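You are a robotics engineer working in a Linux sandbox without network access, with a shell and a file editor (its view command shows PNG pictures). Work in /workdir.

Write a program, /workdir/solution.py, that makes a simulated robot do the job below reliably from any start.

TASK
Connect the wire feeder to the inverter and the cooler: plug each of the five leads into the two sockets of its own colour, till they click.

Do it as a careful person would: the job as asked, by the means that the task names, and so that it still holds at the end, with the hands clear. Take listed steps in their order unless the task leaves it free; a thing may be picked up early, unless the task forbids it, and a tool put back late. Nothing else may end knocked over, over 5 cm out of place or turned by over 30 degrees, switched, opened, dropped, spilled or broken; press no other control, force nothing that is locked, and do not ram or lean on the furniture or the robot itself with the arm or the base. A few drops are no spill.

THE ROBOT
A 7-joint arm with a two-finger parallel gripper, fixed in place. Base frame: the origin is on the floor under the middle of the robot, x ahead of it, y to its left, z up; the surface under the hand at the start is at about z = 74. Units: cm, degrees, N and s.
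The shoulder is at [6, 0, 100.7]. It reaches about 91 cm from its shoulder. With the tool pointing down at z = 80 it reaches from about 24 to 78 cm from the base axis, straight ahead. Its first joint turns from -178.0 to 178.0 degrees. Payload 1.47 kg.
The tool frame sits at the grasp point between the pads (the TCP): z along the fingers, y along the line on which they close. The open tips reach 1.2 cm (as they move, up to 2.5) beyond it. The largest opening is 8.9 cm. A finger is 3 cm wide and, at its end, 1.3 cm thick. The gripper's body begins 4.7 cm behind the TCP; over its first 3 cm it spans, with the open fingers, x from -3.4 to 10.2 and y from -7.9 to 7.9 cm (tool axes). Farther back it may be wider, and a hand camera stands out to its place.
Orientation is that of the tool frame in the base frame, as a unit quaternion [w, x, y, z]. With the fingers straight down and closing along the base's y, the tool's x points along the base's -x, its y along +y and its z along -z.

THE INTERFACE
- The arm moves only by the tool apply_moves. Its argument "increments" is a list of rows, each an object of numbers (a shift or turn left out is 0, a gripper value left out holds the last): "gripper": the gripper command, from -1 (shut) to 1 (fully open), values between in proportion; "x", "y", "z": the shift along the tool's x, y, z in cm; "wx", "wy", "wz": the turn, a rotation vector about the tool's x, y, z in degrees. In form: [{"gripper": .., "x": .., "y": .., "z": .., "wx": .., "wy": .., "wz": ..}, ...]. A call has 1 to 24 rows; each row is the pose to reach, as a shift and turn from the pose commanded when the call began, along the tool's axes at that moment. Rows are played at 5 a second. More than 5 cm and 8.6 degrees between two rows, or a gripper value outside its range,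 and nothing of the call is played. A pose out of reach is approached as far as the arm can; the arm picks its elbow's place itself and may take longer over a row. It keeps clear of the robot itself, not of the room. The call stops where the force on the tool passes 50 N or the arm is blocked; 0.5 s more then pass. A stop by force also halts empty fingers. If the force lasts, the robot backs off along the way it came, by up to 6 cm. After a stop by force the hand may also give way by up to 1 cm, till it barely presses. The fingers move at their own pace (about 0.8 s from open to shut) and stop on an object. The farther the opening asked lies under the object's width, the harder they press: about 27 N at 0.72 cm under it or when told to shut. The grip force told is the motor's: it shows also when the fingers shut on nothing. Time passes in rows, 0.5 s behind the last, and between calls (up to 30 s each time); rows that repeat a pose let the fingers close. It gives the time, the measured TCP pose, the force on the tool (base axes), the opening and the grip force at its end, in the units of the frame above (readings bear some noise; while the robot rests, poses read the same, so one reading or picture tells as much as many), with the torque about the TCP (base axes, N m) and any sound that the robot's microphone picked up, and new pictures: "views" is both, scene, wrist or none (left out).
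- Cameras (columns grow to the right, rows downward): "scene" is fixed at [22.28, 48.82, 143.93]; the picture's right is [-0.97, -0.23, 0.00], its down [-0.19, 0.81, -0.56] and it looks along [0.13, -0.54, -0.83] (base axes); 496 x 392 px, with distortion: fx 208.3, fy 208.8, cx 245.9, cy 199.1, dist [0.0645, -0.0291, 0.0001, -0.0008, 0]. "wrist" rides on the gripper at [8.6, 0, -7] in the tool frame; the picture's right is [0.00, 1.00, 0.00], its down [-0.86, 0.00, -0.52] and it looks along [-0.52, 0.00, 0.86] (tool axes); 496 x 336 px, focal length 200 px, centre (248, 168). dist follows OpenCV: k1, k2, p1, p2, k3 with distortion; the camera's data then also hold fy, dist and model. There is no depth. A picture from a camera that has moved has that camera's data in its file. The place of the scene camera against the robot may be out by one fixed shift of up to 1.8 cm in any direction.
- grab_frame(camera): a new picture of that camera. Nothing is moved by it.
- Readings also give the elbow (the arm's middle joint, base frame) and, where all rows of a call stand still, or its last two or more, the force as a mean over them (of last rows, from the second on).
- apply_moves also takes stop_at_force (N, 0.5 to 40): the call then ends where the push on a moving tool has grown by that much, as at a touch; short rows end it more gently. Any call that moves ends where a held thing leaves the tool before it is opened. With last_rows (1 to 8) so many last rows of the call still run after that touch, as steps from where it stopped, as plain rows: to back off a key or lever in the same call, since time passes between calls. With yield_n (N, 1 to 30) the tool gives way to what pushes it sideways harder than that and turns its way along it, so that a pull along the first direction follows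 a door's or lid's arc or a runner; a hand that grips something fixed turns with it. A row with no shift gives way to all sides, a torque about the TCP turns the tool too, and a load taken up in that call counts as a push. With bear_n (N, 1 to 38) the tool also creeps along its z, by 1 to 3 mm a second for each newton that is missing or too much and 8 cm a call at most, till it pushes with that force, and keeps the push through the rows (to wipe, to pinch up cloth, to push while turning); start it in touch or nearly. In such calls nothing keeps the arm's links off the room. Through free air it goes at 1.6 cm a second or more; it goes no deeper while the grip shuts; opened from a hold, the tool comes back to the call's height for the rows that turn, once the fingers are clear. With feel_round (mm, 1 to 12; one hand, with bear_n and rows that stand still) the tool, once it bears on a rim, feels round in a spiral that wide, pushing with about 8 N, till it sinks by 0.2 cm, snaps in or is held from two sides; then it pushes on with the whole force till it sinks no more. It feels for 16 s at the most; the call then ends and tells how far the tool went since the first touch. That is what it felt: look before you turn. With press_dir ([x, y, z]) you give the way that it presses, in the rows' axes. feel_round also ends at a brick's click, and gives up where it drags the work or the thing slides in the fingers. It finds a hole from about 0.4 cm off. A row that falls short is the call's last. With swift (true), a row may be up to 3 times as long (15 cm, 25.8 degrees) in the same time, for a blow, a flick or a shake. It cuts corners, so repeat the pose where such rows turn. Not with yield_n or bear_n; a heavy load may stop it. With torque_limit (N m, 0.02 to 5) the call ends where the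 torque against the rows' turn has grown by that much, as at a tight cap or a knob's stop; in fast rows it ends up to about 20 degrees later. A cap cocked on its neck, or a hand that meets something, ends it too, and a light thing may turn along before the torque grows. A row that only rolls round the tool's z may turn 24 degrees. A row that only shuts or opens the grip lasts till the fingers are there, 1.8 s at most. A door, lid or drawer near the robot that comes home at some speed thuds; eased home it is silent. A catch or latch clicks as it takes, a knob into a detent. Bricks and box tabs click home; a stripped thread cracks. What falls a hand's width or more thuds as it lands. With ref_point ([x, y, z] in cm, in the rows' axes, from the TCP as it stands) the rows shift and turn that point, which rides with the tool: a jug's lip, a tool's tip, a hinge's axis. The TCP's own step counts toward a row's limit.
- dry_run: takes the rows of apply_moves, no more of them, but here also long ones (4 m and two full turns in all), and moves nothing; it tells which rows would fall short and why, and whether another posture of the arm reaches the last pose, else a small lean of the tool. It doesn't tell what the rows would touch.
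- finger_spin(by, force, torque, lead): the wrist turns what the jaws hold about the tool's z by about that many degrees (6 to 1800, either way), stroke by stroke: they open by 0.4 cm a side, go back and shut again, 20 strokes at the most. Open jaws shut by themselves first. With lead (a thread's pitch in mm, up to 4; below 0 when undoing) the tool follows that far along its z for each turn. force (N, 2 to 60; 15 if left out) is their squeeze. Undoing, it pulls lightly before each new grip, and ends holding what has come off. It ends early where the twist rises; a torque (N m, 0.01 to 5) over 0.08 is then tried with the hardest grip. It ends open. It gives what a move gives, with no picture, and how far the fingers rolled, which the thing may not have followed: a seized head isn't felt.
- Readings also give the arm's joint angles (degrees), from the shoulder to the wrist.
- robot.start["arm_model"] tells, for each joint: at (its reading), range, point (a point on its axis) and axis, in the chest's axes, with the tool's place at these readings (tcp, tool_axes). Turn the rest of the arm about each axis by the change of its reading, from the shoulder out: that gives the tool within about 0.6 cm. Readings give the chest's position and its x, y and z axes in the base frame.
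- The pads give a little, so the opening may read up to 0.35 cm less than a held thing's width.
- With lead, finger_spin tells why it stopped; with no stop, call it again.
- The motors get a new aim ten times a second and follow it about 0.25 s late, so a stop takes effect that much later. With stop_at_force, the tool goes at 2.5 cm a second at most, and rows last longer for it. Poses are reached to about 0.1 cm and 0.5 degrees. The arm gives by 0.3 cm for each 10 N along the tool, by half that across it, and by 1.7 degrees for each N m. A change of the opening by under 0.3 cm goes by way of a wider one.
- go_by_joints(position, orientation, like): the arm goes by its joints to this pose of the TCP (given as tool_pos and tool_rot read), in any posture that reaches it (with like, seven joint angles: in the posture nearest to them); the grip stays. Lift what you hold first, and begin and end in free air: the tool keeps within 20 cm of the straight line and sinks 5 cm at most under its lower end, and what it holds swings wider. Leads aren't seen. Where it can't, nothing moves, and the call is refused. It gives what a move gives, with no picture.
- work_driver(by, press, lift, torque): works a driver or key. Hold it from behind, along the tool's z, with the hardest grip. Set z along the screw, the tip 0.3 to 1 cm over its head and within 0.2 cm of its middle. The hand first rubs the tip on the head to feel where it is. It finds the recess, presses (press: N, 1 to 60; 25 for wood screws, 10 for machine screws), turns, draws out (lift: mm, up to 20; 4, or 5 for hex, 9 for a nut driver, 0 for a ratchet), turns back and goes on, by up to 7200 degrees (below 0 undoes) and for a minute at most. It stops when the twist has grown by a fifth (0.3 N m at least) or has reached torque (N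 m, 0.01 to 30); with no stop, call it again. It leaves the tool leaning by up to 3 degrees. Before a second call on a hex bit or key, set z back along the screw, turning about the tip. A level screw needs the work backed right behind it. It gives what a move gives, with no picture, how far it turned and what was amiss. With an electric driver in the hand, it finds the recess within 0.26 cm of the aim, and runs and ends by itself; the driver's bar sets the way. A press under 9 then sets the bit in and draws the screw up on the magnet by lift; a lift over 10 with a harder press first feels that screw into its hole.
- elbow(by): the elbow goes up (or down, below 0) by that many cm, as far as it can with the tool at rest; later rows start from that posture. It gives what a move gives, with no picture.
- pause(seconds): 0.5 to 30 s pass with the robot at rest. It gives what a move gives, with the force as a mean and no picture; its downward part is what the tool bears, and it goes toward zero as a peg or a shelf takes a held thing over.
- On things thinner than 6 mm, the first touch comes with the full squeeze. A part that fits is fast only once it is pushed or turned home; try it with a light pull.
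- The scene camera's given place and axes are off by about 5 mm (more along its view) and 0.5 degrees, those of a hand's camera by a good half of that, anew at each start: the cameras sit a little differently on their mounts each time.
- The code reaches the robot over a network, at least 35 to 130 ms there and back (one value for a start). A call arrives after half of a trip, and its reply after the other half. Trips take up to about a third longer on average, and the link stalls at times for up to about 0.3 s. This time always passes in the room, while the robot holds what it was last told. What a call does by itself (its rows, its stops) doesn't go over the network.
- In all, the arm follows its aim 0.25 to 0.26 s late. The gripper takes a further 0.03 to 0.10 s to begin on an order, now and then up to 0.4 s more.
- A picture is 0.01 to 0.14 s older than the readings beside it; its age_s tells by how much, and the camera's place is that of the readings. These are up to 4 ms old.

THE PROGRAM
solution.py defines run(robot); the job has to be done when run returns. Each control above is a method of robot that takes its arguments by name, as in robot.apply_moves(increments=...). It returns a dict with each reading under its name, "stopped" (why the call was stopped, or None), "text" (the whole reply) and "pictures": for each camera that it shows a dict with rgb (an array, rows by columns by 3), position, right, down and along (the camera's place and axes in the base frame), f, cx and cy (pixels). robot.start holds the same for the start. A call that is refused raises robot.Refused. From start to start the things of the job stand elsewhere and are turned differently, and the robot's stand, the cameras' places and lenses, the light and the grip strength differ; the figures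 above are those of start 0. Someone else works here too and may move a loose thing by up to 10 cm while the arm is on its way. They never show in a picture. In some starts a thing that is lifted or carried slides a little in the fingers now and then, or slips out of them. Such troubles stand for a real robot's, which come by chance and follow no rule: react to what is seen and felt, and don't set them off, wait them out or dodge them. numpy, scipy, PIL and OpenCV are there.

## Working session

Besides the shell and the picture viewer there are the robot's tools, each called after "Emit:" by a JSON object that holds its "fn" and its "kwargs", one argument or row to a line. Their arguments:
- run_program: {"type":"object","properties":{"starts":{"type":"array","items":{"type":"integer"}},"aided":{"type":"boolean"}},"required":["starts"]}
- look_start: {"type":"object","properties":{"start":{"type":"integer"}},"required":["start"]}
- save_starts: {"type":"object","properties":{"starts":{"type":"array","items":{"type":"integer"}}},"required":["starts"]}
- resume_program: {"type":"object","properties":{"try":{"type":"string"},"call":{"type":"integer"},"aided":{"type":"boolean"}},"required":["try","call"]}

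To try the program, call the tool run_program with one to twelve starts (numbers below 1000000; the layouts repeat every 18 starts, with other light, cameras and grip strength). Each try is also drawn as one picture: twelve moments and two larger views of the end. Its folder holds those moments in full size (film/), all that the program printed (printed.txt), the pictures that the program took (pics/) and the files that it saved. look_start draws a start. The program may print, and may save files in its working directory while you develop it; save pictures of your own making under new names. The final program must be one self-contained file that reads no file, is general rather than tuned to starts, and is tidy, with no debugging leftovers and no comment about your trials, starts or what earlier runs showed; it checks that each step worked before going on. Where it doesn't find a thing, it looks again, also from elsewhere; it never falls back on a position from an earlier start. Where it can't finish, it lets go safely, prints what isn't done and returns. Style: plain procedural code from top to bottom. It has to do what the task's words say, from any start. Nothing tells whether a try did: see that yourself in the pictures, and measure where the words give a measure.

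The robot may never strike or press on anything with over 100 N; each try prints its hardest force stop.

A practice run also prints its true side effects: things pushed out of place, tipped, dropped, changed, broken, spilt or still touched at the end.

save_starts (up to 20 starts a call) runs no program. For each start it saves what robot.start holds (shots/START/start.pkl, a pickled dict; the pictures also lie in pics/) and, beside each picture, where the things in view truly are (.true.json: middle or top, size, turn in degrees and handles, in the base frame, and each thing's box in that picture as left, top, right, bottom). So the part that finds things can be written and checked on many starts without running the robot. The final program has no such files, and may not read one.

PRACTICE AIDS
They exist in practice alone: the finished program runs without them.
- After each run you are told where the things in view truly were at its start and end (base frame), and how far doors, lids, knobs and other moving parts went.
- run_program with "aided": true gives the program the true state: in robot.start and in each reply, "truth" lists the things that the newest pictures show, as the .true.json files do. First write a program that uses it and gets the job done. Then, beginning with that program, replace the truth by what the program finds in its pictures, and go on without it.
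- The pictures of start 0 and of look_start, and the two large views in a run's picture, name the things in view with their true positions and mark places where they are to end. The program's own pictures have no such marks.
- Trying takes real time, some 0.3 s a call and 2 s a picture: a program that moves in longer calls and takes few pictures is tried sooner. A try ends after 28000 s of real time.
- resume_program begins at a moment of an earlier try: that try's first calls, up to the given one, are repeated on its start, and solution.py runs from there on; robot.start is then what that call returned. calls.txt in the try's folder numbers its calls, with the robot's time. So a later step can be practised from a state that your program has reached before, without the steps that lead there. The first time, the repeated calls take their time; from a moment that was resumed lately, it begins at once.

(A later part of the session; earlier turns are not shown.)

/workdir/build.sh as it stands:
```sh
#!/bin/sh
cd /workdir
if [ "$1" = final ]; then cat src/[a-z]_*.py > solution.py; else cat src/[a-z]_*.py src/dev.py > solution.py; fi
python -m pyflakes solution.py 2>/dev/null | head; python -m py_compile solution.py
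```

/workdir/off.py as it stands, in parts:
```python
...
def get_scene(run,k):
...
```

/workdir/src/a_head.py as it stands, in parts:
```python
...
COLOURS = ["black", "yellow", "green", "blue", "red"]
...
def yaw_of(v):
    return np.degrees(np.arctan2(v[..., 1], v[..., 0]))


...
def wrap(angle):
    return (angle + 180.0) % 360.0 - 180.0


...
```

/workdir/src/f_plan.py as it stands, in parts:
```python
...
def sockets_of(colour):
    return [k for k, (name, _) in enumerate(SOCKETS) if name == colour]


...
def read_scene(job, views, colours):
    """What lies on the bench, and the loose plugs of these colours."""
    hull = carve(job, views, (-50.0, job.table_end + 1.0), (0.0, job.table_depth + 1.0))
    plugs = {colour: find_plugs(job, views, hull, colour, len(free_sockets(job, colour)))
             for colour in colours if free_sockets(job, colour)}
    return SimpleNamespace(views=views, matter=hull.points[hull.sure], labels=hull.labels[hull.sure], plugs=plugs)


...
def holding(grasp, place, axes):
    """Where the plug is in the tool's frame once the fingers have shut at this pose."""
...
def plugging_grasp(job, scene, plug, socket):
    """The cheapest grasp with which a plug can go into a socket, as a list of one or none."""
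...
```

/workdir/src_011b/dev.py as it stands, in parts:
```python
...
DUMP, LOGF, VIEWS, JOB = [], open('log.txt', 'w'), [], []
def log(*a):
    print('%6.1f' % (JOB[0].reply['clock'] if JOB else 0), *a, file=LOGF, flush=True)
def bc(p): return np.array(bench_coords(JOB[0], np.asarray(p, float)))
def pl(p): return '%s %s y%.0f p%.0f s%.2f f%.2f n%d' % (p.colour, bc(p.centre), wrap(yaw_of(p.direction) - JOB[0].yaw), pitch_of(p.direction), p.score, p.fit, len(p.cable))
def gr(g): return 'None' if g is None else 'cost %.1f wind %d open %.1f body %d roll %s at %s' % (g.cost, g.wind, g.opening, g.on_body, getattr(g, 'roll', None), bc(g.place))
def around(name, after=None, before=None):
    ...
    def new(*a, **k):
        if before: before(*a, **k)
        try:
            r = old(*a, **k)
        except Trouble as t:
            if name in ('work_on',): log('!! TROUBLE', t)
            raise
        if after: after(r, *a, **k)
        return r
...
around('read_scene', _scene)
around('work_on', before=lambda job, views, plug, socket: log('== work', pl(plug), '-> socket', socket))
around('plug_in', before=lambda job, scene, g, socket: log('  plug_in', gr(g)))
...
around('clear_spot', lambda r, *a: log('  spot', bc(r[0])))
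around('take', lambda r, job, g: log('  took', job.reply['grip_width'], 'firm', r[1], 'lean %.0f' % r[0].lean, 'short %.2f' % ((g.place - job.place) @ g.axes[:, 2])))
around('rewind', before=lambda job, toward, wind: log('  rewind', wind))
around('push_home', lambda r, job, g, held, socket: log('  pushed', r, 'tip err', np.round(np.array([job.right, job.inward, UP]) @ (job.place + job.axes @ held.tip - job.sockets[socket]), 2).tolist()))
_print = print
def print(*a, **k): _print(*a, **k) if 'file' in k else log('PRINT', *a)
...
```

```bash
cd /workdir && cat src/c_pic.py src/e_leads.py
```

```text
# ---------------------------------------------------------------- pictures

def colour_maps(view):
    """For each lead's colour a map that is 1 on it, 0.5 at its edge and 0 off it."""
    image = view.rgb.astype(np.float32)
    top = image.max(axis=2)
    grey = (image.min(axis=2) > 0.67 * top) & (top < 245)
    grey &= top >= np.percentile(top[grey], 65)
    view.image = image / np.median(image[grey], axis=0)
    hue, saturation, value = cv2.split(cv2.cvtColor(view.image, cv2.COLOR_RGB2HSV))
    view.maps = {}
    for colour, middle in HUE.items():
        near = np.clip((30.0 - np.abs(wrap(hue - middle))) / 10.0, 0, 1)
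        strong = np.clip(0.5 + 0.9 * (saturation / EDGE_SATURATION[colour] - 1.0), 0, 1)
        view.maps[colour] = near * strong * np.clip((value - 0.1) / 0.08, 0, 1)
    ground = cv2.blur(cv2.morphologyEx(cv2.blur(view.image.min(axis=2), (3, 3)), cv2.MORPH_CLOSE,
                                       np.ones((71, 71), np.uint8)), (21, 21))
    view.shade, view.saturation = value / np.maximum(ground, 0.05), saturation
    dark = np.clip(0.5 + (0.52 - view.shade) / 0.36, 0, 1)
    view.maps["black"] = dark * (1.0 - np.maximum.reduce(list(view.maps.values())))


def mount_camera(view, mount):
    """Correct the camera's given pose by the error of its mounting (shift, turn)."""
    view.place = view.given_place + view.given_axes @ mount[:3]
    view.axes = view.given_axes @ turn(mount[3:])


def project(view, points):
    """Pixels (column, row) of points, and their depths."""
    local = (points - view.place) @ view.axes
    depth = np.maximum(local[..., 2], 0.01)
    return view.centre + view.focal * local[..., :2] / depth[..., None], depth


def sample(image, pixels, outside=0.0):
    flat = np.clip(pixels, -9.0, 9999.0).reshape(-1, 2).astype(np.float32)
    grid = np.resize(flat, (len(flat) // 1024 + 1, 1024, 2))
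    values = cv2.remap(image, grid, None, cv2.INTER_LINEAR, borderValue=(outside,) * 3)
    return values.reshape((-1,) + image.shape[2:])[:len(flat)].reshape(pixels.shape[:-1] + image.shape[2:])


def make_view(job, reply):
    shot = reply["pictures"]["wrist"]
    view = SimpleNamespace(
        rgb=shot["rgb"], focal=shot["f"], centre=np.array([shot["cx"], shot["cy"]]),
        given_place=np.array(shot["position"], float),
        given_axes=np.column_stack([shot["right"], shot["down"], shot["along"]]),
        tool_place=job.place, tool_axes=job.axes, opening=reply["grip_width"])
    mount_camera(view, job.mount)
    colour_maps(view)
    return view


def look_from(job, place, axes, wind):
    """A picture from this pose of the tool, with the fingers wide open."""
    travel(job, place, axes, wind, opening=FULL_OPENING)
    play(job, [{}], views="wrist")
    return make_view(job, job.reply)


# ---------------------------------------------------------------- finding the leads
# Each pixel is labelled as bare ground, as one of the COLOURS (1 to 5), as unsure or as hidden.

BARE, UNSURE, HIDDEN = 0, 6, 7
VOXEL = 0.33


def label_of(colour):
    return COLOURS.index(colour) + 1


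def finger_reach(opening):
    """How far the fingertips are beyond the tool point."""
    return 2.5 - 0.6 * (opening / FULL_OPENING) ** 2


def box_corners(xs, ys, zs):
    return np.array([[x, y, z] for x in xs for y in ys for z in zs], float)


def hand_mask(view):
    """The pixels that the hand covers."""
    mask = np.zeros(view.rgb.shape[:2], np.uint8)
    half, tip = view.opening / 2.0, finger_reach(view.opening)
    boxes = [box_corners((-3.4, 2.6), (-8, 8), (-4.7, -4.6))]
    for side in (-1, 1):
        boxes.append(box_corners((-1.7, 1.7), (side * (half - 0.1), side * (half + 1.2)), (-2, tip + 0.1)))
        boxes.append(box_corners((-1.9, 1.9), (side * (half - 0.3), side * (half + 3.2)), (-4.7, tip - 2.6)))
    for box in boxes:
        pixels, _ = project(view, view.tool_place + box @ view.tool_axes.T)
        cv2.fillConvexPoly(mask, cv2.convexHull(np.round(pixels).astype(np.int32)), 1)
    return mask > 0


def segment(view):
    """Label each pixel by its colour. Near a lead, what may be a glint or a shadow is left open."""
    maps = np.array([view.maps[colour] for colour in HUE])
    labels = np.where(view.shade < 0.42, label_of("black"), BARE).astype(np.uint8)
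    coloured = maps.sum(axis=0) > 0.5
    labels[coloured] = np.array([label_of(colour) for colour in HUE])[maps.argmax(axis=0)[coloured]]
    disc = cv2.getStructuringElement(cv2.MORPH_ELLIPSE, (19, 19))
    near_black = cv2.dilate((labels == label_of("black")).astype(np.uint8), disc) > 0
    enclosed = cv2.morphologyEx((labels != BARE).astype(np.uint8), cv2.MORPH_CLOSE, disc) > 0
    dim = (view.shade < 0.6) | (enclosed & (view.image.max(axis=2) < 0.75))
    labels[(labels == BARE) & ((near_black & dim) | (enclosed & (view.saturation > 0.14)))] = UNSURE
    return labels


def label_view(job, view):
    """Label the pixels, leaving out the hand, the print on the fronts and the dark floor."""
    rows, columns = np.indices(view.rgb.shape[:2])
    rays = np.dstack([(np.dstack([columns, rows]) - view.centre) / view.focal, np.ones(rows.shape)])
    rays = rays @ view.axes.T
    side, out, height = bench_coords(job, view.place)
    to_table = height / np.maximum(-rays[..., 2], 1e-3)
    to_front = out / np.maximum(rays @ job.inward, 1e-3)
    side, out, height = bench_coords(job, view.place + rays * np.minimum(to_table, to_front)[..., None])
    labels = segment(view)
    off_table = (out < 0.25) | (out > job.table_depth - 0.4) | (side > job.table_end - 0.4)
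    labels[off_table & np.isin(labels, (label_of("black"), UNSURE))] = HIDDEN
    labels[(out > 0.25) & off_table & (labels == BARE)] = HIDDEN
    for place in bench_coords(job, job.sockets)[0]:
        labels[(out < 0.01) & (np.hypot(side - place, height - SOCKET_HEIGHT) < DISC_RADIUS + 0.25)] = HIDDEN
    labels[hand_mask(view)] = HIDDEN
    view.labels = np.pad(labels, 1, constant_values=HIDDEN)
    view.solid = cv2.distanceTransform((view.labels != BARE).astype(np.uint8), cv2.DIST_L2, 3)
    view.solid[view.labels == HIDDEN] = 99.0


def pixel_index(view, points):
    """Where points fall in the padded label picture, as flat indices, and their depths."""
    pixels, depth = project(view, points)
    height, width = view.labels.shape
    column = np.clip(pixels[..., 0] + 1.5, 0, width - 1).astype(np.int32)
    row = np.clip(pixels[..., 1] + 1.5, 0, height - 1).astype(np.int32)
    return row * width + column, depth


def measure_table(job, views):
    """Find the table's front edge and its right end, where the bright top stops."""
    def edge(steps, points):
        bright = np.array([np.median(sample(view.image.max(axis=2), project(view, points)[0], 0.0), axis=1)
                           for view in views]).max(axis=0)
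        return steps[np.flatnonzero(np.r_[bright[1:], 0.0] < 0.45)[0]]

    steps = np.arange(25.0, 55.0, 0.25)
    job.table_end = edge(steps, bench_point(job, steps[:, None], np.arange(4.0, 24.0), 0.0))
    job.table_depth = edge(steps, bench_point(job, np.arange(-25.0, 20.0), steps[:, None], 0.0))


def carve(job, views, sides, outs):
    """The small cubes over a part of the table that no picture sees through.

    Gives their places, their colours' labels, and the radius of the ball that fits round each.
    """
    grid = np.meshgrid(np.arange(*sides, VOXEL), np.arange(max(outs[0], 0.4), outs[1], VOXEL),
                       np.arange(0.4, 8.0, VOXEL), indexing="ij")
    points = bench_point(job, *(axis.ravel() for axis in grid))
    votes, room = np.zeros((len(points), HIDDEN + 1), np.int8), np.full(len(points), 9.0)
    for view in views:
        grown = np.where(view.labels == BARE, cv2.dilate(view.labels, cv2.getStructuringElement(cv2.MORPH_CROSS, (3, 3))),
                         view.labels)
        index, depth = pixel_index(view, points)
        seen = grown.ravel()[index]
        kept = seen != BARE
        points, votes = points[kept], votes[kept]
        votes[np.arange(len(points)), seen[kept]] += 1
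        room = np.minimum(room[kept], (view.solid.ravel()[index] * depth / view.focal)[kept])
    colours = votes[:, 1:UNSURE]
    kept = (colours.max(axis=1) >= 2) & (3 * colours.max(axis=1) >= votes[:, 1:HIDDEN].sum(axis=1))
    sure = (room > 0) & (colours.sum(axis=1) >= 3 * votes[:, UNSURE])
    return SimpleNamespace(points=points[kept], votes=votes[kept], room=room[kept], sure=sure[kept],
                           labels=colours[kept].argmax(axis=1) + 1)


def evidence(colour, own, other, bare, unsure=0.0):
    """A table of scores by label."""
    table = np.full(HIDDEN + 1, float(other))
    table[[BARE, UNSURE, HIDDEN, label_of(colour)]] = bare, unsure, 0.0, own
    return table


def plug_scores(views, colour, centres, directions):
    """How well plugs at these poses fit the pictures: about 1 for a plug that is seen whole."""
    radius = PLUG_RADIUS[colour]
    body = evidence(colour, 1.0, 0.15, -2.0, 0.3 if colour == "black" else -0.3) / 24.0
    beside = evidence(colour, -1.0, 0.0, 0.0) / 24.0
    cable = evidence(colour, 1.0, 0.2, -1.0) / 20.0
    pin = evidence(colour, -1.0, 0.0, 0.0) / 20.0
    if colour != "yellow":
        pin[label_of("yellow")] = (2.0 if colour == "black" else 1.0) / 20.0
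    probes = [(t, w * radius, body) for t in (-1.55, -0.8, 0.0, 0.8, 1.55) for w in (-0.8, -0.3, 0.3, 0.8)]
    probes += [(t, w * (radius + 0.35), beside) for t in (-1.4, -0.5, 0.5, 1.4) for w in (-1, 1)]
    probes += [(t, w * 0.9 * radius, beside) for t in (-2.9, 2.8) for w in (-1, 1)] + [(3.7, 0.0, beside)]
    probes += [(t, 0.0, cable) for t in (-3.5, -4.1, -4.7)] + [(t, 0.0, pin) for t in (2.3, 2.6, 2.9)]
    along, across, tables = (np.array(column) for column in zip(*probes))
    total, weight = 0.0, 0.0
    for view in views:
        sideways = unit(np.cross(directions, view.place - centres))
        points = (centres[:, None] + along[:, None] * directions[:, None] + across[:, None] * sideways[:, None])
        seen = view.labels.ravel()[pixel_index(view, points)[0]]
        total = total + tables[np.arange(len(probes)), seen].sum(axis=1)
        weight = weight + (seen[:, :20] != HIDDEN).mean(axis=1)
    return total / np.maximum(weight, 2.0)


def outline(view, colour, centre, direction):
    """Points on a plug's outline as this view sees it, and steps that lead outward from them."""
    radius = 1.03 * PLUG_RADIUS[colour]
    sideways = unit(np.cross(direction, view.place - centre))
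    facing = np.cross(sideways, direction)
    offsets, tangents, outward = [], [], []
    for side in (-1, 1):
        for t, r in [(t, radius) for t in np.linspace(-1.5, 1.5, 7)] + [(-3.5, CABLE_RADIUS[colour])]:
            offsets.append(t * direction + side * r * sideways)
            tangents.append(direction)
            outward.append(side * sideways)
    for end in (-1, 1):
        open_face = end * direction @ (view.place - centre - end * HALF_BODY * direction) > 0
        bulge = -facing if open_face else facing
        whole = not open_face and (colour != "black" or end > 0)
        for angle in np.radians((-50, -25, 0, 25, 50) if whole else (-50, 50)):
            offsets.append(end * HALF_BODY * direction + radius * (np.cos(angle) * bulge + np.sin(angle) * sideways))
            tangents.append(np.cos(angle) * sideways - np.sin(angle) * bulge)
            outward.append(end * direction)
    return np.array(offsets), np.array(tangents), np.array(outward)


def find_edges(view, colour, pixels, normals, span):
    """How far along each normal the plug's colour ends most sharply, and whether it does."""
    inside = view.image.max(axis=2) if colour == "black" else 1.3 - view.maps[colour]
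    steps = span[:, None] * np.linspace(-1.0, 1.0, 31)
    before, after = (sample(inside, pixels[:, None] + (steps + k)[..., None] * normals[:, None]) for k in (-0.8, 0.8))
    rise = (after - before) / np.sqrt(after + 0.05)
    at = np.arange(len(pixels)), (rise * np.exp(-0.7 * (steps / span[:, None]) ** 2)).argmax(axis=1)
    return steps[at], (rise[at] > 0.1) & (np.abs(steps[at]) < 0.95 * span)


def refine_plug(job, views, colour, centre, direction):
    """Fit a plug's pose to the edges of its body; gives the pose and the share of edges found."""
    for reach in (0.6, 0.45, 0.3, 0.25):
        across = unit(np.cross(UP, direction))
        lever = np.array([np.cross(direction, across), across])
        rows, gaps, tried = [], [], 0
        for view in views:
            offsets, tangents, outward = outline(view, colour, centre, direction)
            points = centre + offsets
            pixels, depth = project(view, points)
            along = project(view, points + 0.1 * tangents)[0] - pixels
            normals = unit(along[:, ::-1] * (1, -1))
            normals *= np.sign(((project(view, points + 0.1 * outward)[0] - pixels) * normals).sum(1))[:, None]
            gap, found = find_edges(view, colour, pixels, normals, reach * view.focal / depth + 1.0)
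            just_inside = view.labels.ravel()[pixel_index(view, points - 0.2 * outward)[0]]
            in_sight = np.isin(just_inside, (BARE, UNSURE, label_of(colour)))
            tried += in_sight.sum()
            found &= in_sight
            moves = np.stack([((project(view, points + 0.01 * e)[0] - pixels) * normals).sum(1) / 0.01
                              for e in np.eye(3)], axis=1)
            turns = (moves @ lever.T) * (offsets @ direction)[:, None]
            rows.append(np.column_stack([moves, turns, view.focal / depth])[found])
            gaps.append(gap[found])
        rows, gaps = np.vstack(rows), np.concatenate(gaps)
        ends = np.array([-HALF_BODY, HALF_BODY])
        rises = np.column_stack([np.tile(UP, (2, 1)), np.outer(ends, lever[:, 2]), np.zeros(2)])
        sunk = job.origin[2] + PLUG_RADIUS[colour] - centre[2] - ends * direction[2]
        change, on_table = np.zeros(6), np.zeros(2)
        for _ in range(6):
            weights = 1.0 / (1.0 + ((gaps - rows @ change) / (2.5 * reach)) ** 2)
            change = np.linalg.solve(
                (rows.T * weights) @ rows + (rises.T * on_table) @ rises + np.diag([3, 3, 3, 30, 30, 300]),
                (rows.T * weights) @ gaps + (rises.T * on_table) @ sunk)
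            on_table = 1e4 * (rises @ change < sunk)
        centre, direction = centre + change[:3], unit(direction + change[3:5] @ lever)
    return centre, direction, (np.abs(gaps - rows @ change) < 1.0).sum() / max(tried, 1)


def trace_cable(job, views, colour, centre, direction):
    """Points along the cable, about 1 cm apart, from the plug's ferrule on."""
    table = evidence(colour, 1.0, 0.3, -1.0)
    floor = job.origin[2] + CABLE_RADIUS[colour]
    point, back = centre - (HALF_BODY + FERRULE_LENGTH) * direction, -direction
    yaws, pitches = (grid.ravel() for grid in np.meshgrid(np.arange(-27.0, 28.0, 3.0), np.arange(-12.0, 13.0, 3.0)))
    path = [point]
    for _ in range(18):
        ways = heading(yaw_of(back) + yaws, 0.8 * pitch_of(back) + pitches)
        ahead = point + ways[:, None] * np.array([0.7, 1.3, 1.9, 2.5])[:, None]
        ahead[..., 2] = np.maximum(ahead[..., 2], floor)
        score, weight = 0.0, 0.0
        for view in views:
            sideways = 0.7 * CABLE_RADIUS[colour] * unit(np.cross(ways, view.place - point))[:, None]
            seen = view.labels.ravel()[pixel_index(view, np.concatenate([ahead - sideways, ahead + sideways], 1))[0]]
            score, weight = score + table[seen].mean(axis=1), weight + (seen != HIDDEN).mean(axis=1)
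        score = score / np.maximum(weight, 1.5) - 0.003 * np.abs(yaws) - 0.006 * np.abs(pitches)
        if score.max() < 0.1:
            break
        step = point + ways[score.argmax()]
        step[2] = max(step[2], floor)
        point, back = step, unit(step - point)
        path.append(point)


def finish_plug(job, views, colour, centre, direction):
    centre, direction, fit = refine_plug(job, views, colour, centre, direction)
    score = plug_scores(views, colour, centre[None], direction[None])[0]
    return SimpleNamespace(colour=colour, centre=centre, direction=direction, fit=fit, score=score,
                           cable=trace_cable(job, views, colour, centre, direction))


def find_plugs(job, views, hull, colour, count):
    """Up to so many loose plugs of a colour, the plainest first."""
    radius = PLUG_RADIUS[colour]
    side, out, height = bench_coords(job, hull.points)
    likely = ((hull.votes[:, label_of(colour)] >= 1) & (hull.room > 0.6 * radius) & (height > radius - 0.25)
              & (out > 1.0) & ~((height > 3.5) & (out < 4.5)) & (side > -40.0) & (side < job.table_end))
    centres = hull.points[likely][np.argsort(-hull.votes[likely, label_of(colour)] - hull.room[likely])[:2500]]
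    if not len(centres):
        return []
    yaws = np.arange(0.0, 360.0, 12.0)
    scores = np.array([plug_scores(views, colour, centres, np.tile(heading(yaw), (len(centres), 1))) for yaw in yaws])
    plugs = []
    while len(plugs) < count + 3 and scores.max() > 0.15:
        k, n = np.unravel_index(scores.argmax(), scores.shape)
        near = np.flatnonzero(np.linalg.norm(centres - centres[n], axis=1) < 0.8)
        tries = np.array([(m, yaws[k] + yaw, pitch) for m in near for yaw in (-6, 0, 6) for pitch in (-24, -12, 0, 12, 24)])
        starts, directions = centres[tries[:, 0].astype(int)], heading(tries[:, 1], tries[:, 2])
        best = (plug_scores(views, colour, starts, directions) - 0.002 * np.abs(tries[:, 2])).argmax()
        plug = finish_plug(job, views, colour, starts[best], directions[best])
        scores[:, near] = -1.0
        if plug.score > 0.35 and plug.fit > 0.45:
            plugs.append(plug)
            offsets = centres - plug.centre
            along = offsets @ plug.direction
            beside = np.linalg.norm(np.cross(offsets, plug.direction) * (1, 1, 1), axis=1)
            scores[:, (np.abs(along) < 3.0) & (beside < 1.4 * radius)] = -1.0
    chosen = []
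    for plug in sorted(plugs, key=lambda plug: -plug.score - 0.5 * plug.fit):
        if all(np.linalg.norm(plug.centre - other.centre) > 1.7 * radius for other in chosen):
            chosen.append(plug)
    return chosen[:count]


def plug_at_socket(job, views, socket):
    """The plug that stands out from a socket, or None."""
    colour = SOCKETS[socket][0]
    centres = job.sockets[socket] - np.arange(HALF_BODY, HALF_BODY + PIN_LENGTH, 0.2)[:, None] * job.inward
    scores = plug_scores(views, colour, centres, np.tile(job.inward, (len(centres), 1)))
    plug = finish_plug(job, views, colour, centres[scores.argmax()], job.inward)
    off_axis = np.linalg.norm(np.cross(plug.centre - job.sockets[socket], job.inward))
    return plug if plug.score > 0.25 and off_axis < 0.8 else None
```

```bash
cd /workdir && cat src/d_sockets.py; cat off.py pv.py ends.py ev.py lg.sh; ls; ls tries 2>/dev/null | tail -5
```

```text
# ---------------------------------------------------------------- finding the sockets

def match_socket_row(job, view):
    """Find the row of coloured discs in a picture from afar: score, yaw and middle."""
    cell = 0.6
    x, y = np.meshgrid(*(np.arange(-100.0, 100.0, cell),) * 2)
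    grid = np.stack([x, y, np.full_like(x, ROUGH_TABLE_Z + SOCKET_HEIGHT)], axis=-1)
    pixels, _ = project(view, grid)
    blobs = {colour: np.minimum(cv2.GaussianBlur(sample(view.maps[colour], pixels), (0, 0), 1.4) / 0.5, 1)
             for colour in HUE}
    best = (0.0, 0.0, None)
    looking = yaw_of(view.axes[:, 2])
    for yaw in looking + np.arange(-90.0, 90.0, 1.5):
        dx, dy, _ = -heading(yaw - 90.0) / cell
        score = sum(cv2.warpAffine(blobs[colour], np.float32([[1, 0, side * dx], [0, 1, side * dy]]), x.shape)
                    for colour, side in SOCKETS if colour in HUE)
        if score.max() > best[0]:
            best = (score.max(), yaw, grid.reshape(-1, 3)[score.argmax()])
    return best


def find_disc(job, view, colour, guess, search):
    """The pixel of a socket's middle, from the rim of its disc; None if that isn't well seen."""
    cell = 0.2
    span = np.arange(-round((search + 2.7) / cell), round((search + 2.7) / cell) + 1) * cell
    across, upward = np.meshgrid(span, span)
    patch = guess + across[..., None] * job.right + upward[..., None] * UP
    radius = np.hypot(across, upward)
    ring, around = (radius > 1.2) & (radius < 1.85), (radius > 2.15) & (radius < 2.7)
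    kernel = (ring / ring.sum() - around / around.sum()).astype(np.float32)
    response = cv2.filter2D(sample(view.maps[colour], project(view, patch)[0]), -1, kernel)
    response[radius > search] = 0.0
    if response.max() < 0.35:
        return None
    middle = patch.reshape(-1, 3)[response.argmax()]

    angles, radii = np.arange(72) * np.pi / 36, np.linspace(1.45, 2.5, 22)
    circle = np.column_stack([np.cos(angles), np.sin(angles), np.ones(72)])
    spokes = circle[:, :2] @ np.array([job.right, UP])
    for _ in range(4):
        rays = sample(view.image, project(view, middle + spokes[:, None] * radii[:, None])[0], 9.0)
        inner, outer = rays[:, :3].mean(axis=1), rays[:, -3:].mean(axis=1)
        disc, panel = np.median(inner, axis=0), np.median(outer, axis=0)
        contrast = np.linalg.norm(disc - panel)
        good = ((np.linalg.norm(inner - disc, axis=1) < 0.3 * contrast)
                & (np.linalg.norm(outer - panel, axis=1) < 0.3 * contrast))
        if good.sum() < 30:
            return None
        step = (inner - outer)[good, None]
        inside = ((rays[good] - outer[good, None]) * step).sum(-1) / (step ** 2).sum(-1)
        rim = radii[0] + (np.clip(inside, -0.1, 1.1).sum(axis=1) - 0.5) * (radii[1] - radii[0])
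        fit = np.linalg.lstsq(circle[good], rim, rcond=None)[0]
        middle = middle + fit[0] * job.right + fit[1] * UP
    if good.sum() < 54 or np.std(circle[good] @ fit - rim) > 0.07 or abs(fit[2] - DISC_RADIUS) > 0.3:
        return None
    return project(view, middle)[0]


def adjust_sockets(job, views, search):
    """Solve for the sockets' places and the camera's mounting; gives each socket's sightings."""
    sightings = [[(k, find_disc(job, view, colour, job.sockets[k], search))
                  for k, (colour, _) in enumerate(SOCKETS) if colour in HUE or search < 2.0]
                 for view in views]
    sightings = [[(k, pixel) for k, pixel in seen if pixel is not None] for seen in sightings]
    counts = np.bincount([k for seen in sightings for k, _ in seen], minlength=len(SOCKETS))
    if (counts >= 2).sum() < 4:
        raise Trouble("too few sockets seen")
    sides = np.array([side for _, side in SOCKETS])

    def misfit(values):
        mount, middle, yaw, offsets = values[:6], values[6:9], values[9], values[10:].reshape(-1, 3)
        sockets = middle + sides[:, None] * heading(yaw - 90.0) + offsets
        errors = [mount, 0.2 * offsets.ravel()]
        errors += [3.0 * np.diff(offsets[list(machine)], axis=0).ravel() for machine in MACHINES]
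        for view, seen in zip(views, sightings):
            mount_camera(view, mount)
            errors += [project(view, sockets[k])[0] - pixel for k, pixel in seen]
        return np.concatenate(errors)

    start = np.r_[job.mount, job.origin + SOCKET_HEIGHT * UP, job.yaw, np.zeros(3 * len(SOCKETS))]
    values = least_squares(misfit, start, loss="soft_l1", f_scale=0.5, max_nfev=25).x
    if np.median(np.abs(misfit(values))) > 1.0:
        raise Trouble("the pictures of the sockets don't agree")
    job.mount = values[:6]
    job.sockets = values[6:9] + sides[:, None] * heading(values[9] - 90.0) + values[10:].reshape(-1, 3)
    along, middle = np.polyfit(sides, job.sockets, 1)
    set_bench(job, middle - SOCKET_HEIGHT * UP, yaw_of(along) + 90.0)
    return counts


def socket_view(job, side, out, height, yaw, tilt, roll=0.0):
    axes = turn(roll * heading(job.yaw + yaw)) @ tool_axes(job.yaw + yaw, tilt)
    return look_from(job, bench_point(job, side, out, height), axes, 1)


def measure_sockets(job):
    """Look at the fronts from several sides, first from a safe distance."""
    job.sockets = bench_point(job, [side for _, side in SOCKETS], 0.0, SOCKET_HEIGHT)
    views = [socket_view(job, side, 19.0, 21.0, yaw, 25.0) for side, yaw in ((18, 0), (0, 5), (-16, 20))]
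    adjust_sockets(job, views, 4.0)
    for pose in ((-23, 10, 12, 20, 25), (-10, 11, 13, 50, 10), (2, 9, 12, 5, 5, -20),
                 (12, 11, 14, 45, 35), (22, 10, 12, 5, 25, 15), (14, 11, 13, -25, 15)):
        views.append(socket_view(job, *pose))
    counts = adjust_sockets(job, views, 1.0)
    for k in np.flatnonzero(counts < 2):
        views += [socket_view(job, SOCKETS[k][1] + side, 10, 12, 10 + 3 * side, 25) for side in (0, 6)]
    if counts.min() < 2 and adjust_sockets(job, views, 1.5).min() < 1:
        raise Trouble("a socket isn't to be seen")


def find_sockets(job):
    """Find the machines, turning to look around if they aren't in the first picture."""
    view = make_view(job, job.robot.start)
    for toward in (0.0, 40.0, -40.0, 80.0, -80.0, None):
        score, yaw, middle = match_socket_row(job, view)
        if score > 3.3:
            set_bench(job, middle - SOCKET_HEIGHT * UP, yaw)
            try:
                return measure_sockets(job)
            except Trouble as trouble:
                print("Looking again:", trouble)
                job.mount = np.zeros(6)
        if toward is not None:
            view = look_from(job, *home_pose(job, toward, 1), 1)
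    raise Trouble("the machines' sockets weren't found")


import pickle,glob,time,sys
for f in sorted(glob.glob('/workdir/src/[a-z]_*.py')): exec(compile(open(f).read(),f,'exec'))
np.set_printoptions(precision=2, suppress=True, linewidth=200)
def load(e):
    job=SimpleNamespace(**e['job']); views=[]
    for v in e['views']:
        v=SimpleNamespace(**v); mount_camera(v,job.mount); colour_maps(v); views.append(v)
    return job,views
PAL={'black':(255,0,255),'yellow':(0,255,255),'green':(0,255,0),'blue':(255,80,0),'red':(0,0,255)}
def paint(v):
    o=sum(v.maps[c][...,None]*np.array(PAL[c]) for c in PAL)
    return np.clip(o,0,255).astype(np.uint8)
def grid(ims,cols):
    while len(ims)%cols: ims.append(ims[0]*0)
    return np.vstack([np.hstack(ims[r:r+cols]) for r in range(0,len(ims),cols)])
LP=np.array([(40,40,40),(255,0,255),(0,255,255),(0,255,0),(255,80,0),(0,0,255),(110,60,110),(150,150,150)],np.uint8)
_D={}
def dump(run):
    if run not in _D: _D.clear(); _D[run]=pickle.load(open(glob.glob(f'/workdir/runs/{run}/dump.pkl')[0],'rb'))
    return _D[run]
def get_view(run,n,job):
    v=SimpleNamespace(**dump(run)['views'][n]); v.rgb=cv2.imdecode(v.png,1); mount_camera(v,job.mount); colour_maps(v); return v
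def get_scene(run,k):
    e=dump(run)['scenes'][k]; job=SimpleNamespace(**e['job'])
    views=[get_view(run,n,job) for n in e['views']]
    for k in ('setbacks','put_off','moves'):
        if not isinstance(getattr(job,k,None),Counter): setattr(job,k,Counter())
    if job.table_end>45: measure_table(job,views)
    for v in views: label_view(job,v)
    T=list({(t['name'],tuple(t['centre'])):t for v in views for t in (v.truth or []) if 'plug' in t['name']}.values())
    return job,views,e['colours'],T
def bright(v): return np.ascontiguousarray(np.clip(v.image**0.8*200,0,255).astype(np.uint8)[...,::-1])
def top(job,sc,K=12):
    im=np.full((34*K,84*K,3),30,np.uint8)
    def px(p):
        s,o,h=bench_coords(job,np.asarray(p)); return np.stack([(s+46)*K,o*K],-1).astype(np.int32)
    h=sc.matter[:,2]-job.origin[2]
    for i in np.argsort(h):
        p=px(sc.matter[i]); cv2.rectangle(im,tuple(p-2),tuple(p+2),tuple(int(x*(0.35+0.65*min(h[i]/5,1))) for x in LP[sc.labels[i]]),-1)
    for ps in sc.plugs.values():
        for p in ps:
            cv2.arrowedLine(im,tuple(px(p.centre-1.9*p.direction)),tuple(px(p.centre+3*p.direction)),(255,255,255),2); cv2.polylines(im,[px(p.cable)],False,(255,255,255),1)
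    return im
def mark(job,v,sc):
    im=bright(v)
    for ps in sc.plugs.values():
        for p in ps:
            q=project(v,np.array([p.centre-1.9*p.direction,p.centre+3*p.direction]))[0].astype(int)
            cv2.arrowedLine(im,tuple(q[0]),tuple(q[1]),(255,255,255),1,tipLength=.2)
    return im
# pv.py run:scene ... -> the planner's choice on top views
from off import *
ims=[]
for a in sys.argv[1:]:
    run,k=a.split(':'); job,views,cols,T=get_scene(run,int(k)); K=6
    sc=read_scene(job,views,COLOURS); im=top(job,sc,K); t0=time.time()
    px=lambda p:np.stack([(bench_coords(job,p)[0]+46)*K,bench_coords(job,p)[1]*K],-1).astype(np.int32)
    for c in COLOURS: cv2.polylines(im,[px(loop_path(job,c))],False,tuple(int(x*.45) for x in LP[label_of(c)]),1)
    task=choose_task(job,sc); txt='none'
    if task:
        g=plugging_grasp(job,sc,task.plug,task.socket); txt='%s->%d %s g%.0f'%(task.plug.colour[:4],task.socket,''.join(c[0] if c!='black' else 'k' for c in task.loops),g[0].cost if g else 99)
        cv2.circle(im,tuple(px(task.plug.centre)),14,(0,160,255),2)
        if task.loops or not g or g[0].cost+entangling(job,closed_loops(job),task.socket,task.plug.centre[None])[0]>7:
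            ms=possible_moves(job,sc,task)
            if ms:
                m=ms[0]; h=holding(m.grasp,m.grasp.place,m.grasp.axes); c=m.place+m.axes@h.centre; d=m.axes@h.direction
                cv2.arrowedLine(im,tuple(px(c-1.9*d)),tuple(px(c+3*d)),(0,160,255),2); cv2.line(im,tuple(px(m.grasp.place)),tuple(px(m.place)),(255,255,0),1)
                txt+=' move %.0f/%.0f %s'%(m.grasp.cost,m.cost,'body' if m.grasp.on_body else 'cable')
    cv2.putText(im,a[4:]+' r%.0f '%bench_coords(job,job.shoulder)[0]+txt+' %.0fs'%(time.time()-t0),(5,198),0,.42,(255,255,255),1); ims.append(im)
cv2.imwrite('tmp/a.png',grid(ims,3))
from off import *
ims=[]
for run in sys.argv[1:]:
    D=dump(run); e=[s for s in D['scenes'] if len(s['views'])==4][-1]; job=SimpleNamespace(**e['job'])
    vs=[get_view(run,n,job) for n in e['views'][1:3]]
    vs.sort(key=lambda v:-bench_coords(job,v.place)[0])
    im=np.hstack([bright(v)[:250] for v in vs]); cv2.putText(im,run,(5,15),0,.5,(0,255,255),1); ims.append(im)
cv2.imwrite('tmp/a.png',grid(ims,2))
# ev.py pattern [colour] [nviews] : plug finder and seated check against the truth
from off import *
import os
from multiprocessing import Pool
only=sys.argv[2].split(',') if len(sys.argv)>2 and sys.argv[2]!='all' else COLOURS
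NV=int(sys.argv[3]) if len(sys.argv)>3 else 7
def one(run):
    D=dump(run); out=[]; E=[]; seen=set()
    for k,e in enumerate(D['scenes']):
        if len(e['views'])!=NV or not set(e['colours'])&set(only): continue
        job=SimpleNamespace(**e['job']); T=[t for t in {(t['name'],tuple(np.round(np.array(t['centre'])/2))):t for n in e['views'] for t in D['views'][n]['truth'] if 'plug' in t['name']}.values()]
        def seated(t): return np.linalg.norm(job.sockets-1.9*job.inward-t['centre'],axis=1).min()<.5
        cols=[c for c in e['colours'] if c in only]
        key=lambda c:(c,len([t for t in T if seated(t)])//3,tuple(sorted(tuple(np.round(t['centre'])) for t in T if t['name']==c+' plug')))
        cols=[c for c in cols if key(c) not in seen and sum(seated(t) for t in T if t['name']==c+' plug')<2]
        if not cols: continue
        seen|={key(c) for c in cols}
        views=[get_view(run,n,job) for n in e['views']]
        job.plugged={int(np.linalg.norm(job.sockets-t['centre'],axis=1).argmin()) for t in T if seated(t)}
        sc=read_scene(job,views,cols)
        for s in range(10):
            if is_seated(job,views[:4],s)!=(s in job.plugged) and (s in job.plugged or s not in e['job']['plugged']): out.append(f'{run} {k} SEAT {s} truly {s in job.plugged}')
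        for c in cols:
            ts=[t for t in T if t['name']==c+' plug' and not seated(t)]; used=set()
            for p in sc.plugs.get(c,[]):
                if not ts: continue
                i=min(range(len(ts)),key=lambda i:np.linalg.norm(ts[i]['centre']-p.centre)); t=ts[i]; d=p.centre-t['centre']
                err=np.r_[d@p.direction,d@np.cross(UP,p.direction),d[2],(yaw_of(p.direction)-t['yaw'])%180-90,abs(pitch_of(p.direction))-abs(t['tilt']-90)]
                bad=np.abs(err[:3]).max()>.45 or np.abs(err[3:]).max()>6
                if np.linalg.norm(d)<1.2: used.add(i)
                E.append((COLOURS.index(c),bad,p.score,p.fit,*err))
                if bad: out.append(f"{run} {k} {c} {np.round(bench_coords(job,p.centre),1)} err {np.round(err,1)} s{p.score:.2f} f{p.fit:.2f}")
            out+=[f"{run} {k} {c} MISSED {np.round(bench_coords(job,np.array(t['centre'])),1)}" for i,t in enumerate(ts) if i not in used]
    return out,E
if __name__=='__main__':
    R=Pool(2).map(one,[os.path.basename(p) for p in sorted(glob.glob('runs/'+sys.argv[1]))],1)
    L=[l for o,_ in R for l in o]; print('\n'.join(L[:45])); E=np.array([e for _,x in R for e in x])
    print(len(L),'lines; missed',sum('MISSED' in l for l in L),'seat',sum('SEAT' in l for l in L))
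    for i,c in enumerate(COLOURS):
        g=E[(E[:,0]==i)&(E[:,1]==0)]
        if len(g): print(c,'good',len(g),'bad',int(E[E[:,0]==i,1].sum()),'score',np.percentile(g[:,2],[0,10,50]),'fit',np.percentile(g[:,3],[0,10,50]),'bias',np.median(g[:,4:],0),'sd',g[:,4:].std(0))
# lg.sh run from to
awk -v a=$2 -v b=$3 '$1+0>=a && $1+0<=b' runs/$1/log.txt | grep -v "BAD\|seated?\|MISSING\|PRINT" | sed 's/stopped in row [0-9]*: //; s/the force on the tool changed by as much as was aske/FORCE/; s/ pics \[[0-9, ]*\]//; s/ call [0-9]*//; s/  */ /g' | cut -c1-150
__pycache__
base.py
build.sh
ends.py
ev.py
ex1.py
ex2.py
ex3.py
ex4.py
ex5.py
ex6.py
exh.py
gs.py
gv.py
jt.py
kn.py
lg.sh
mkexp.py
mont.py
off.py
pics
pv.py
rc.py
runs
shots
solution.py
src
src_011b
start0
t1.py
t10.py
t11.py
t12.py
t13.py
t2.py
t3.py
t4.py
t5.py
t6.py
t7.py
t8.py
t9.py
three.sh
tmp
tops.py
vl.py
vs.py
```

```bash
cd /workdir && python - <<'E'
s=open('src/dev.py').read()
old=s[s.index("around('work_on'"):s.index("around('take'")]
new='''around('work_on', before=lambda job, views, task: log('== work', pl(task.plug), '-> socket', task.socket, 'cost %.1f' % task.cost, 'loops', task.loops))
around('plug_in', before=lambda job, scene, task, g: log('  plug_in', gr(g)))
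def mv(m):
    h = holding(m.grasp, m.grasp.place, m.grasp.axes)
    return gr(m.grasp) + ' total %.1f to %s y%.0f' % (m.cost, bc(m.place + m.axes @ h.centre), wrap(yaw_of(m.axes @ h.direction) - JOB[0].yaw))
around('possible_moves', lambda ms, job, scene, task: log('  shifting', mv(ms[0]) if ms else None, '| next', ['%.0f%s' % (m.cost, 'cb'[m.grasp.on_body]) for m in ms[1:6]]))
around('lay_down', before=lambda job, scene, m: log('  lay at', bc(m.place)))
around('plug_at_socket', lambda p, job, views, s: log('  socket', s, s in job.plugged, p and ('out %.2f s%.2f f%.2f' % (bc(p.centre)[1], p.score, p.fit))))
around('approach', lambda r, *a: r or log('  approach: out of reach'))
'''
s=s.replace(old,new)
s=s.replace("if name in ('work_on',)","if name in ('work_on', 'check_sockets')")
s=s.replace("around('rewind', before=lambda job, toward, wind: log('  rewind', wind))\n","")
open('src/dev.py','w').write(s)
E
./build.sh
cat > t14.py <<'E'
from off import *
for a in sys.argv[1:]:
    run,k=a.split(':'); job,views,cols,T=get_scene(run,int(k))
    sc=read_scene(job,views,COLOURS)
    out=[]
    for c,ps in sc.plugs.items():
        for p in ps:
            g=plugging_grasp(job,sc,p,sockets_of(c)[0])
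            out.append('%s%.0f'%(c[:3],g[0].cost if g else 99))
    print(a,len(views),out)
E
OMP_NUM_THREADS=1 python t14.py 011_start0:0 011_start0:1 011_start1:0 011_start1:1 011_start2:0 011_start2:1 011_start3:0 011_start3:1
```

```text
011_start0:0 4 ['bla2', 'bla3', 'yel9', 'yel10', 'gre2', 'gre1', 'blu9', 'blu10', 'red0', 'red0']
011_start0:1 7 ['bla2', 'bla4', 'yel9', 'yel10', 'gre3', 'gre2', 'blu2', 'blu7', 'red0', 'red0']
011_start1:0 4 ['bla6', 'bla18', 'yel2', 'yel3', 'gre1', 'gre2', 'blu2', 'blu0', 'red22', 'red20']
011_start1:1 7 ['bla6', 'bla12', 'yel1', 'yel3', 'gre1', 'gre1', 'blu1', 'blu0', 'red11', 'red10']
011_start2:0 4 ['bla3', 'bla2', 'yel2', 'yel2', 'gre1', 'gre1', 'blu2', 'blu1', 'red9', 'red7']
011_start2:1 7 ['bla2', 'bla2', 'yel2', 'yel2', 'gre1', 'gre1', 'blu1', 'blu2', 'red6', 'red3']
011_start3:0 4 ['bla3', 'bla3', 'yel6', 'yel10', 'gre2', 'gre5', 'blu51', 'blu30', 'red1', 'red1']
011_start3:1 7 ['bla1', 'bla0', 'yel7', 'yel4', 'gre2', 'gre2', 'blu49', 'blu72', 'red0', 'red0']
```

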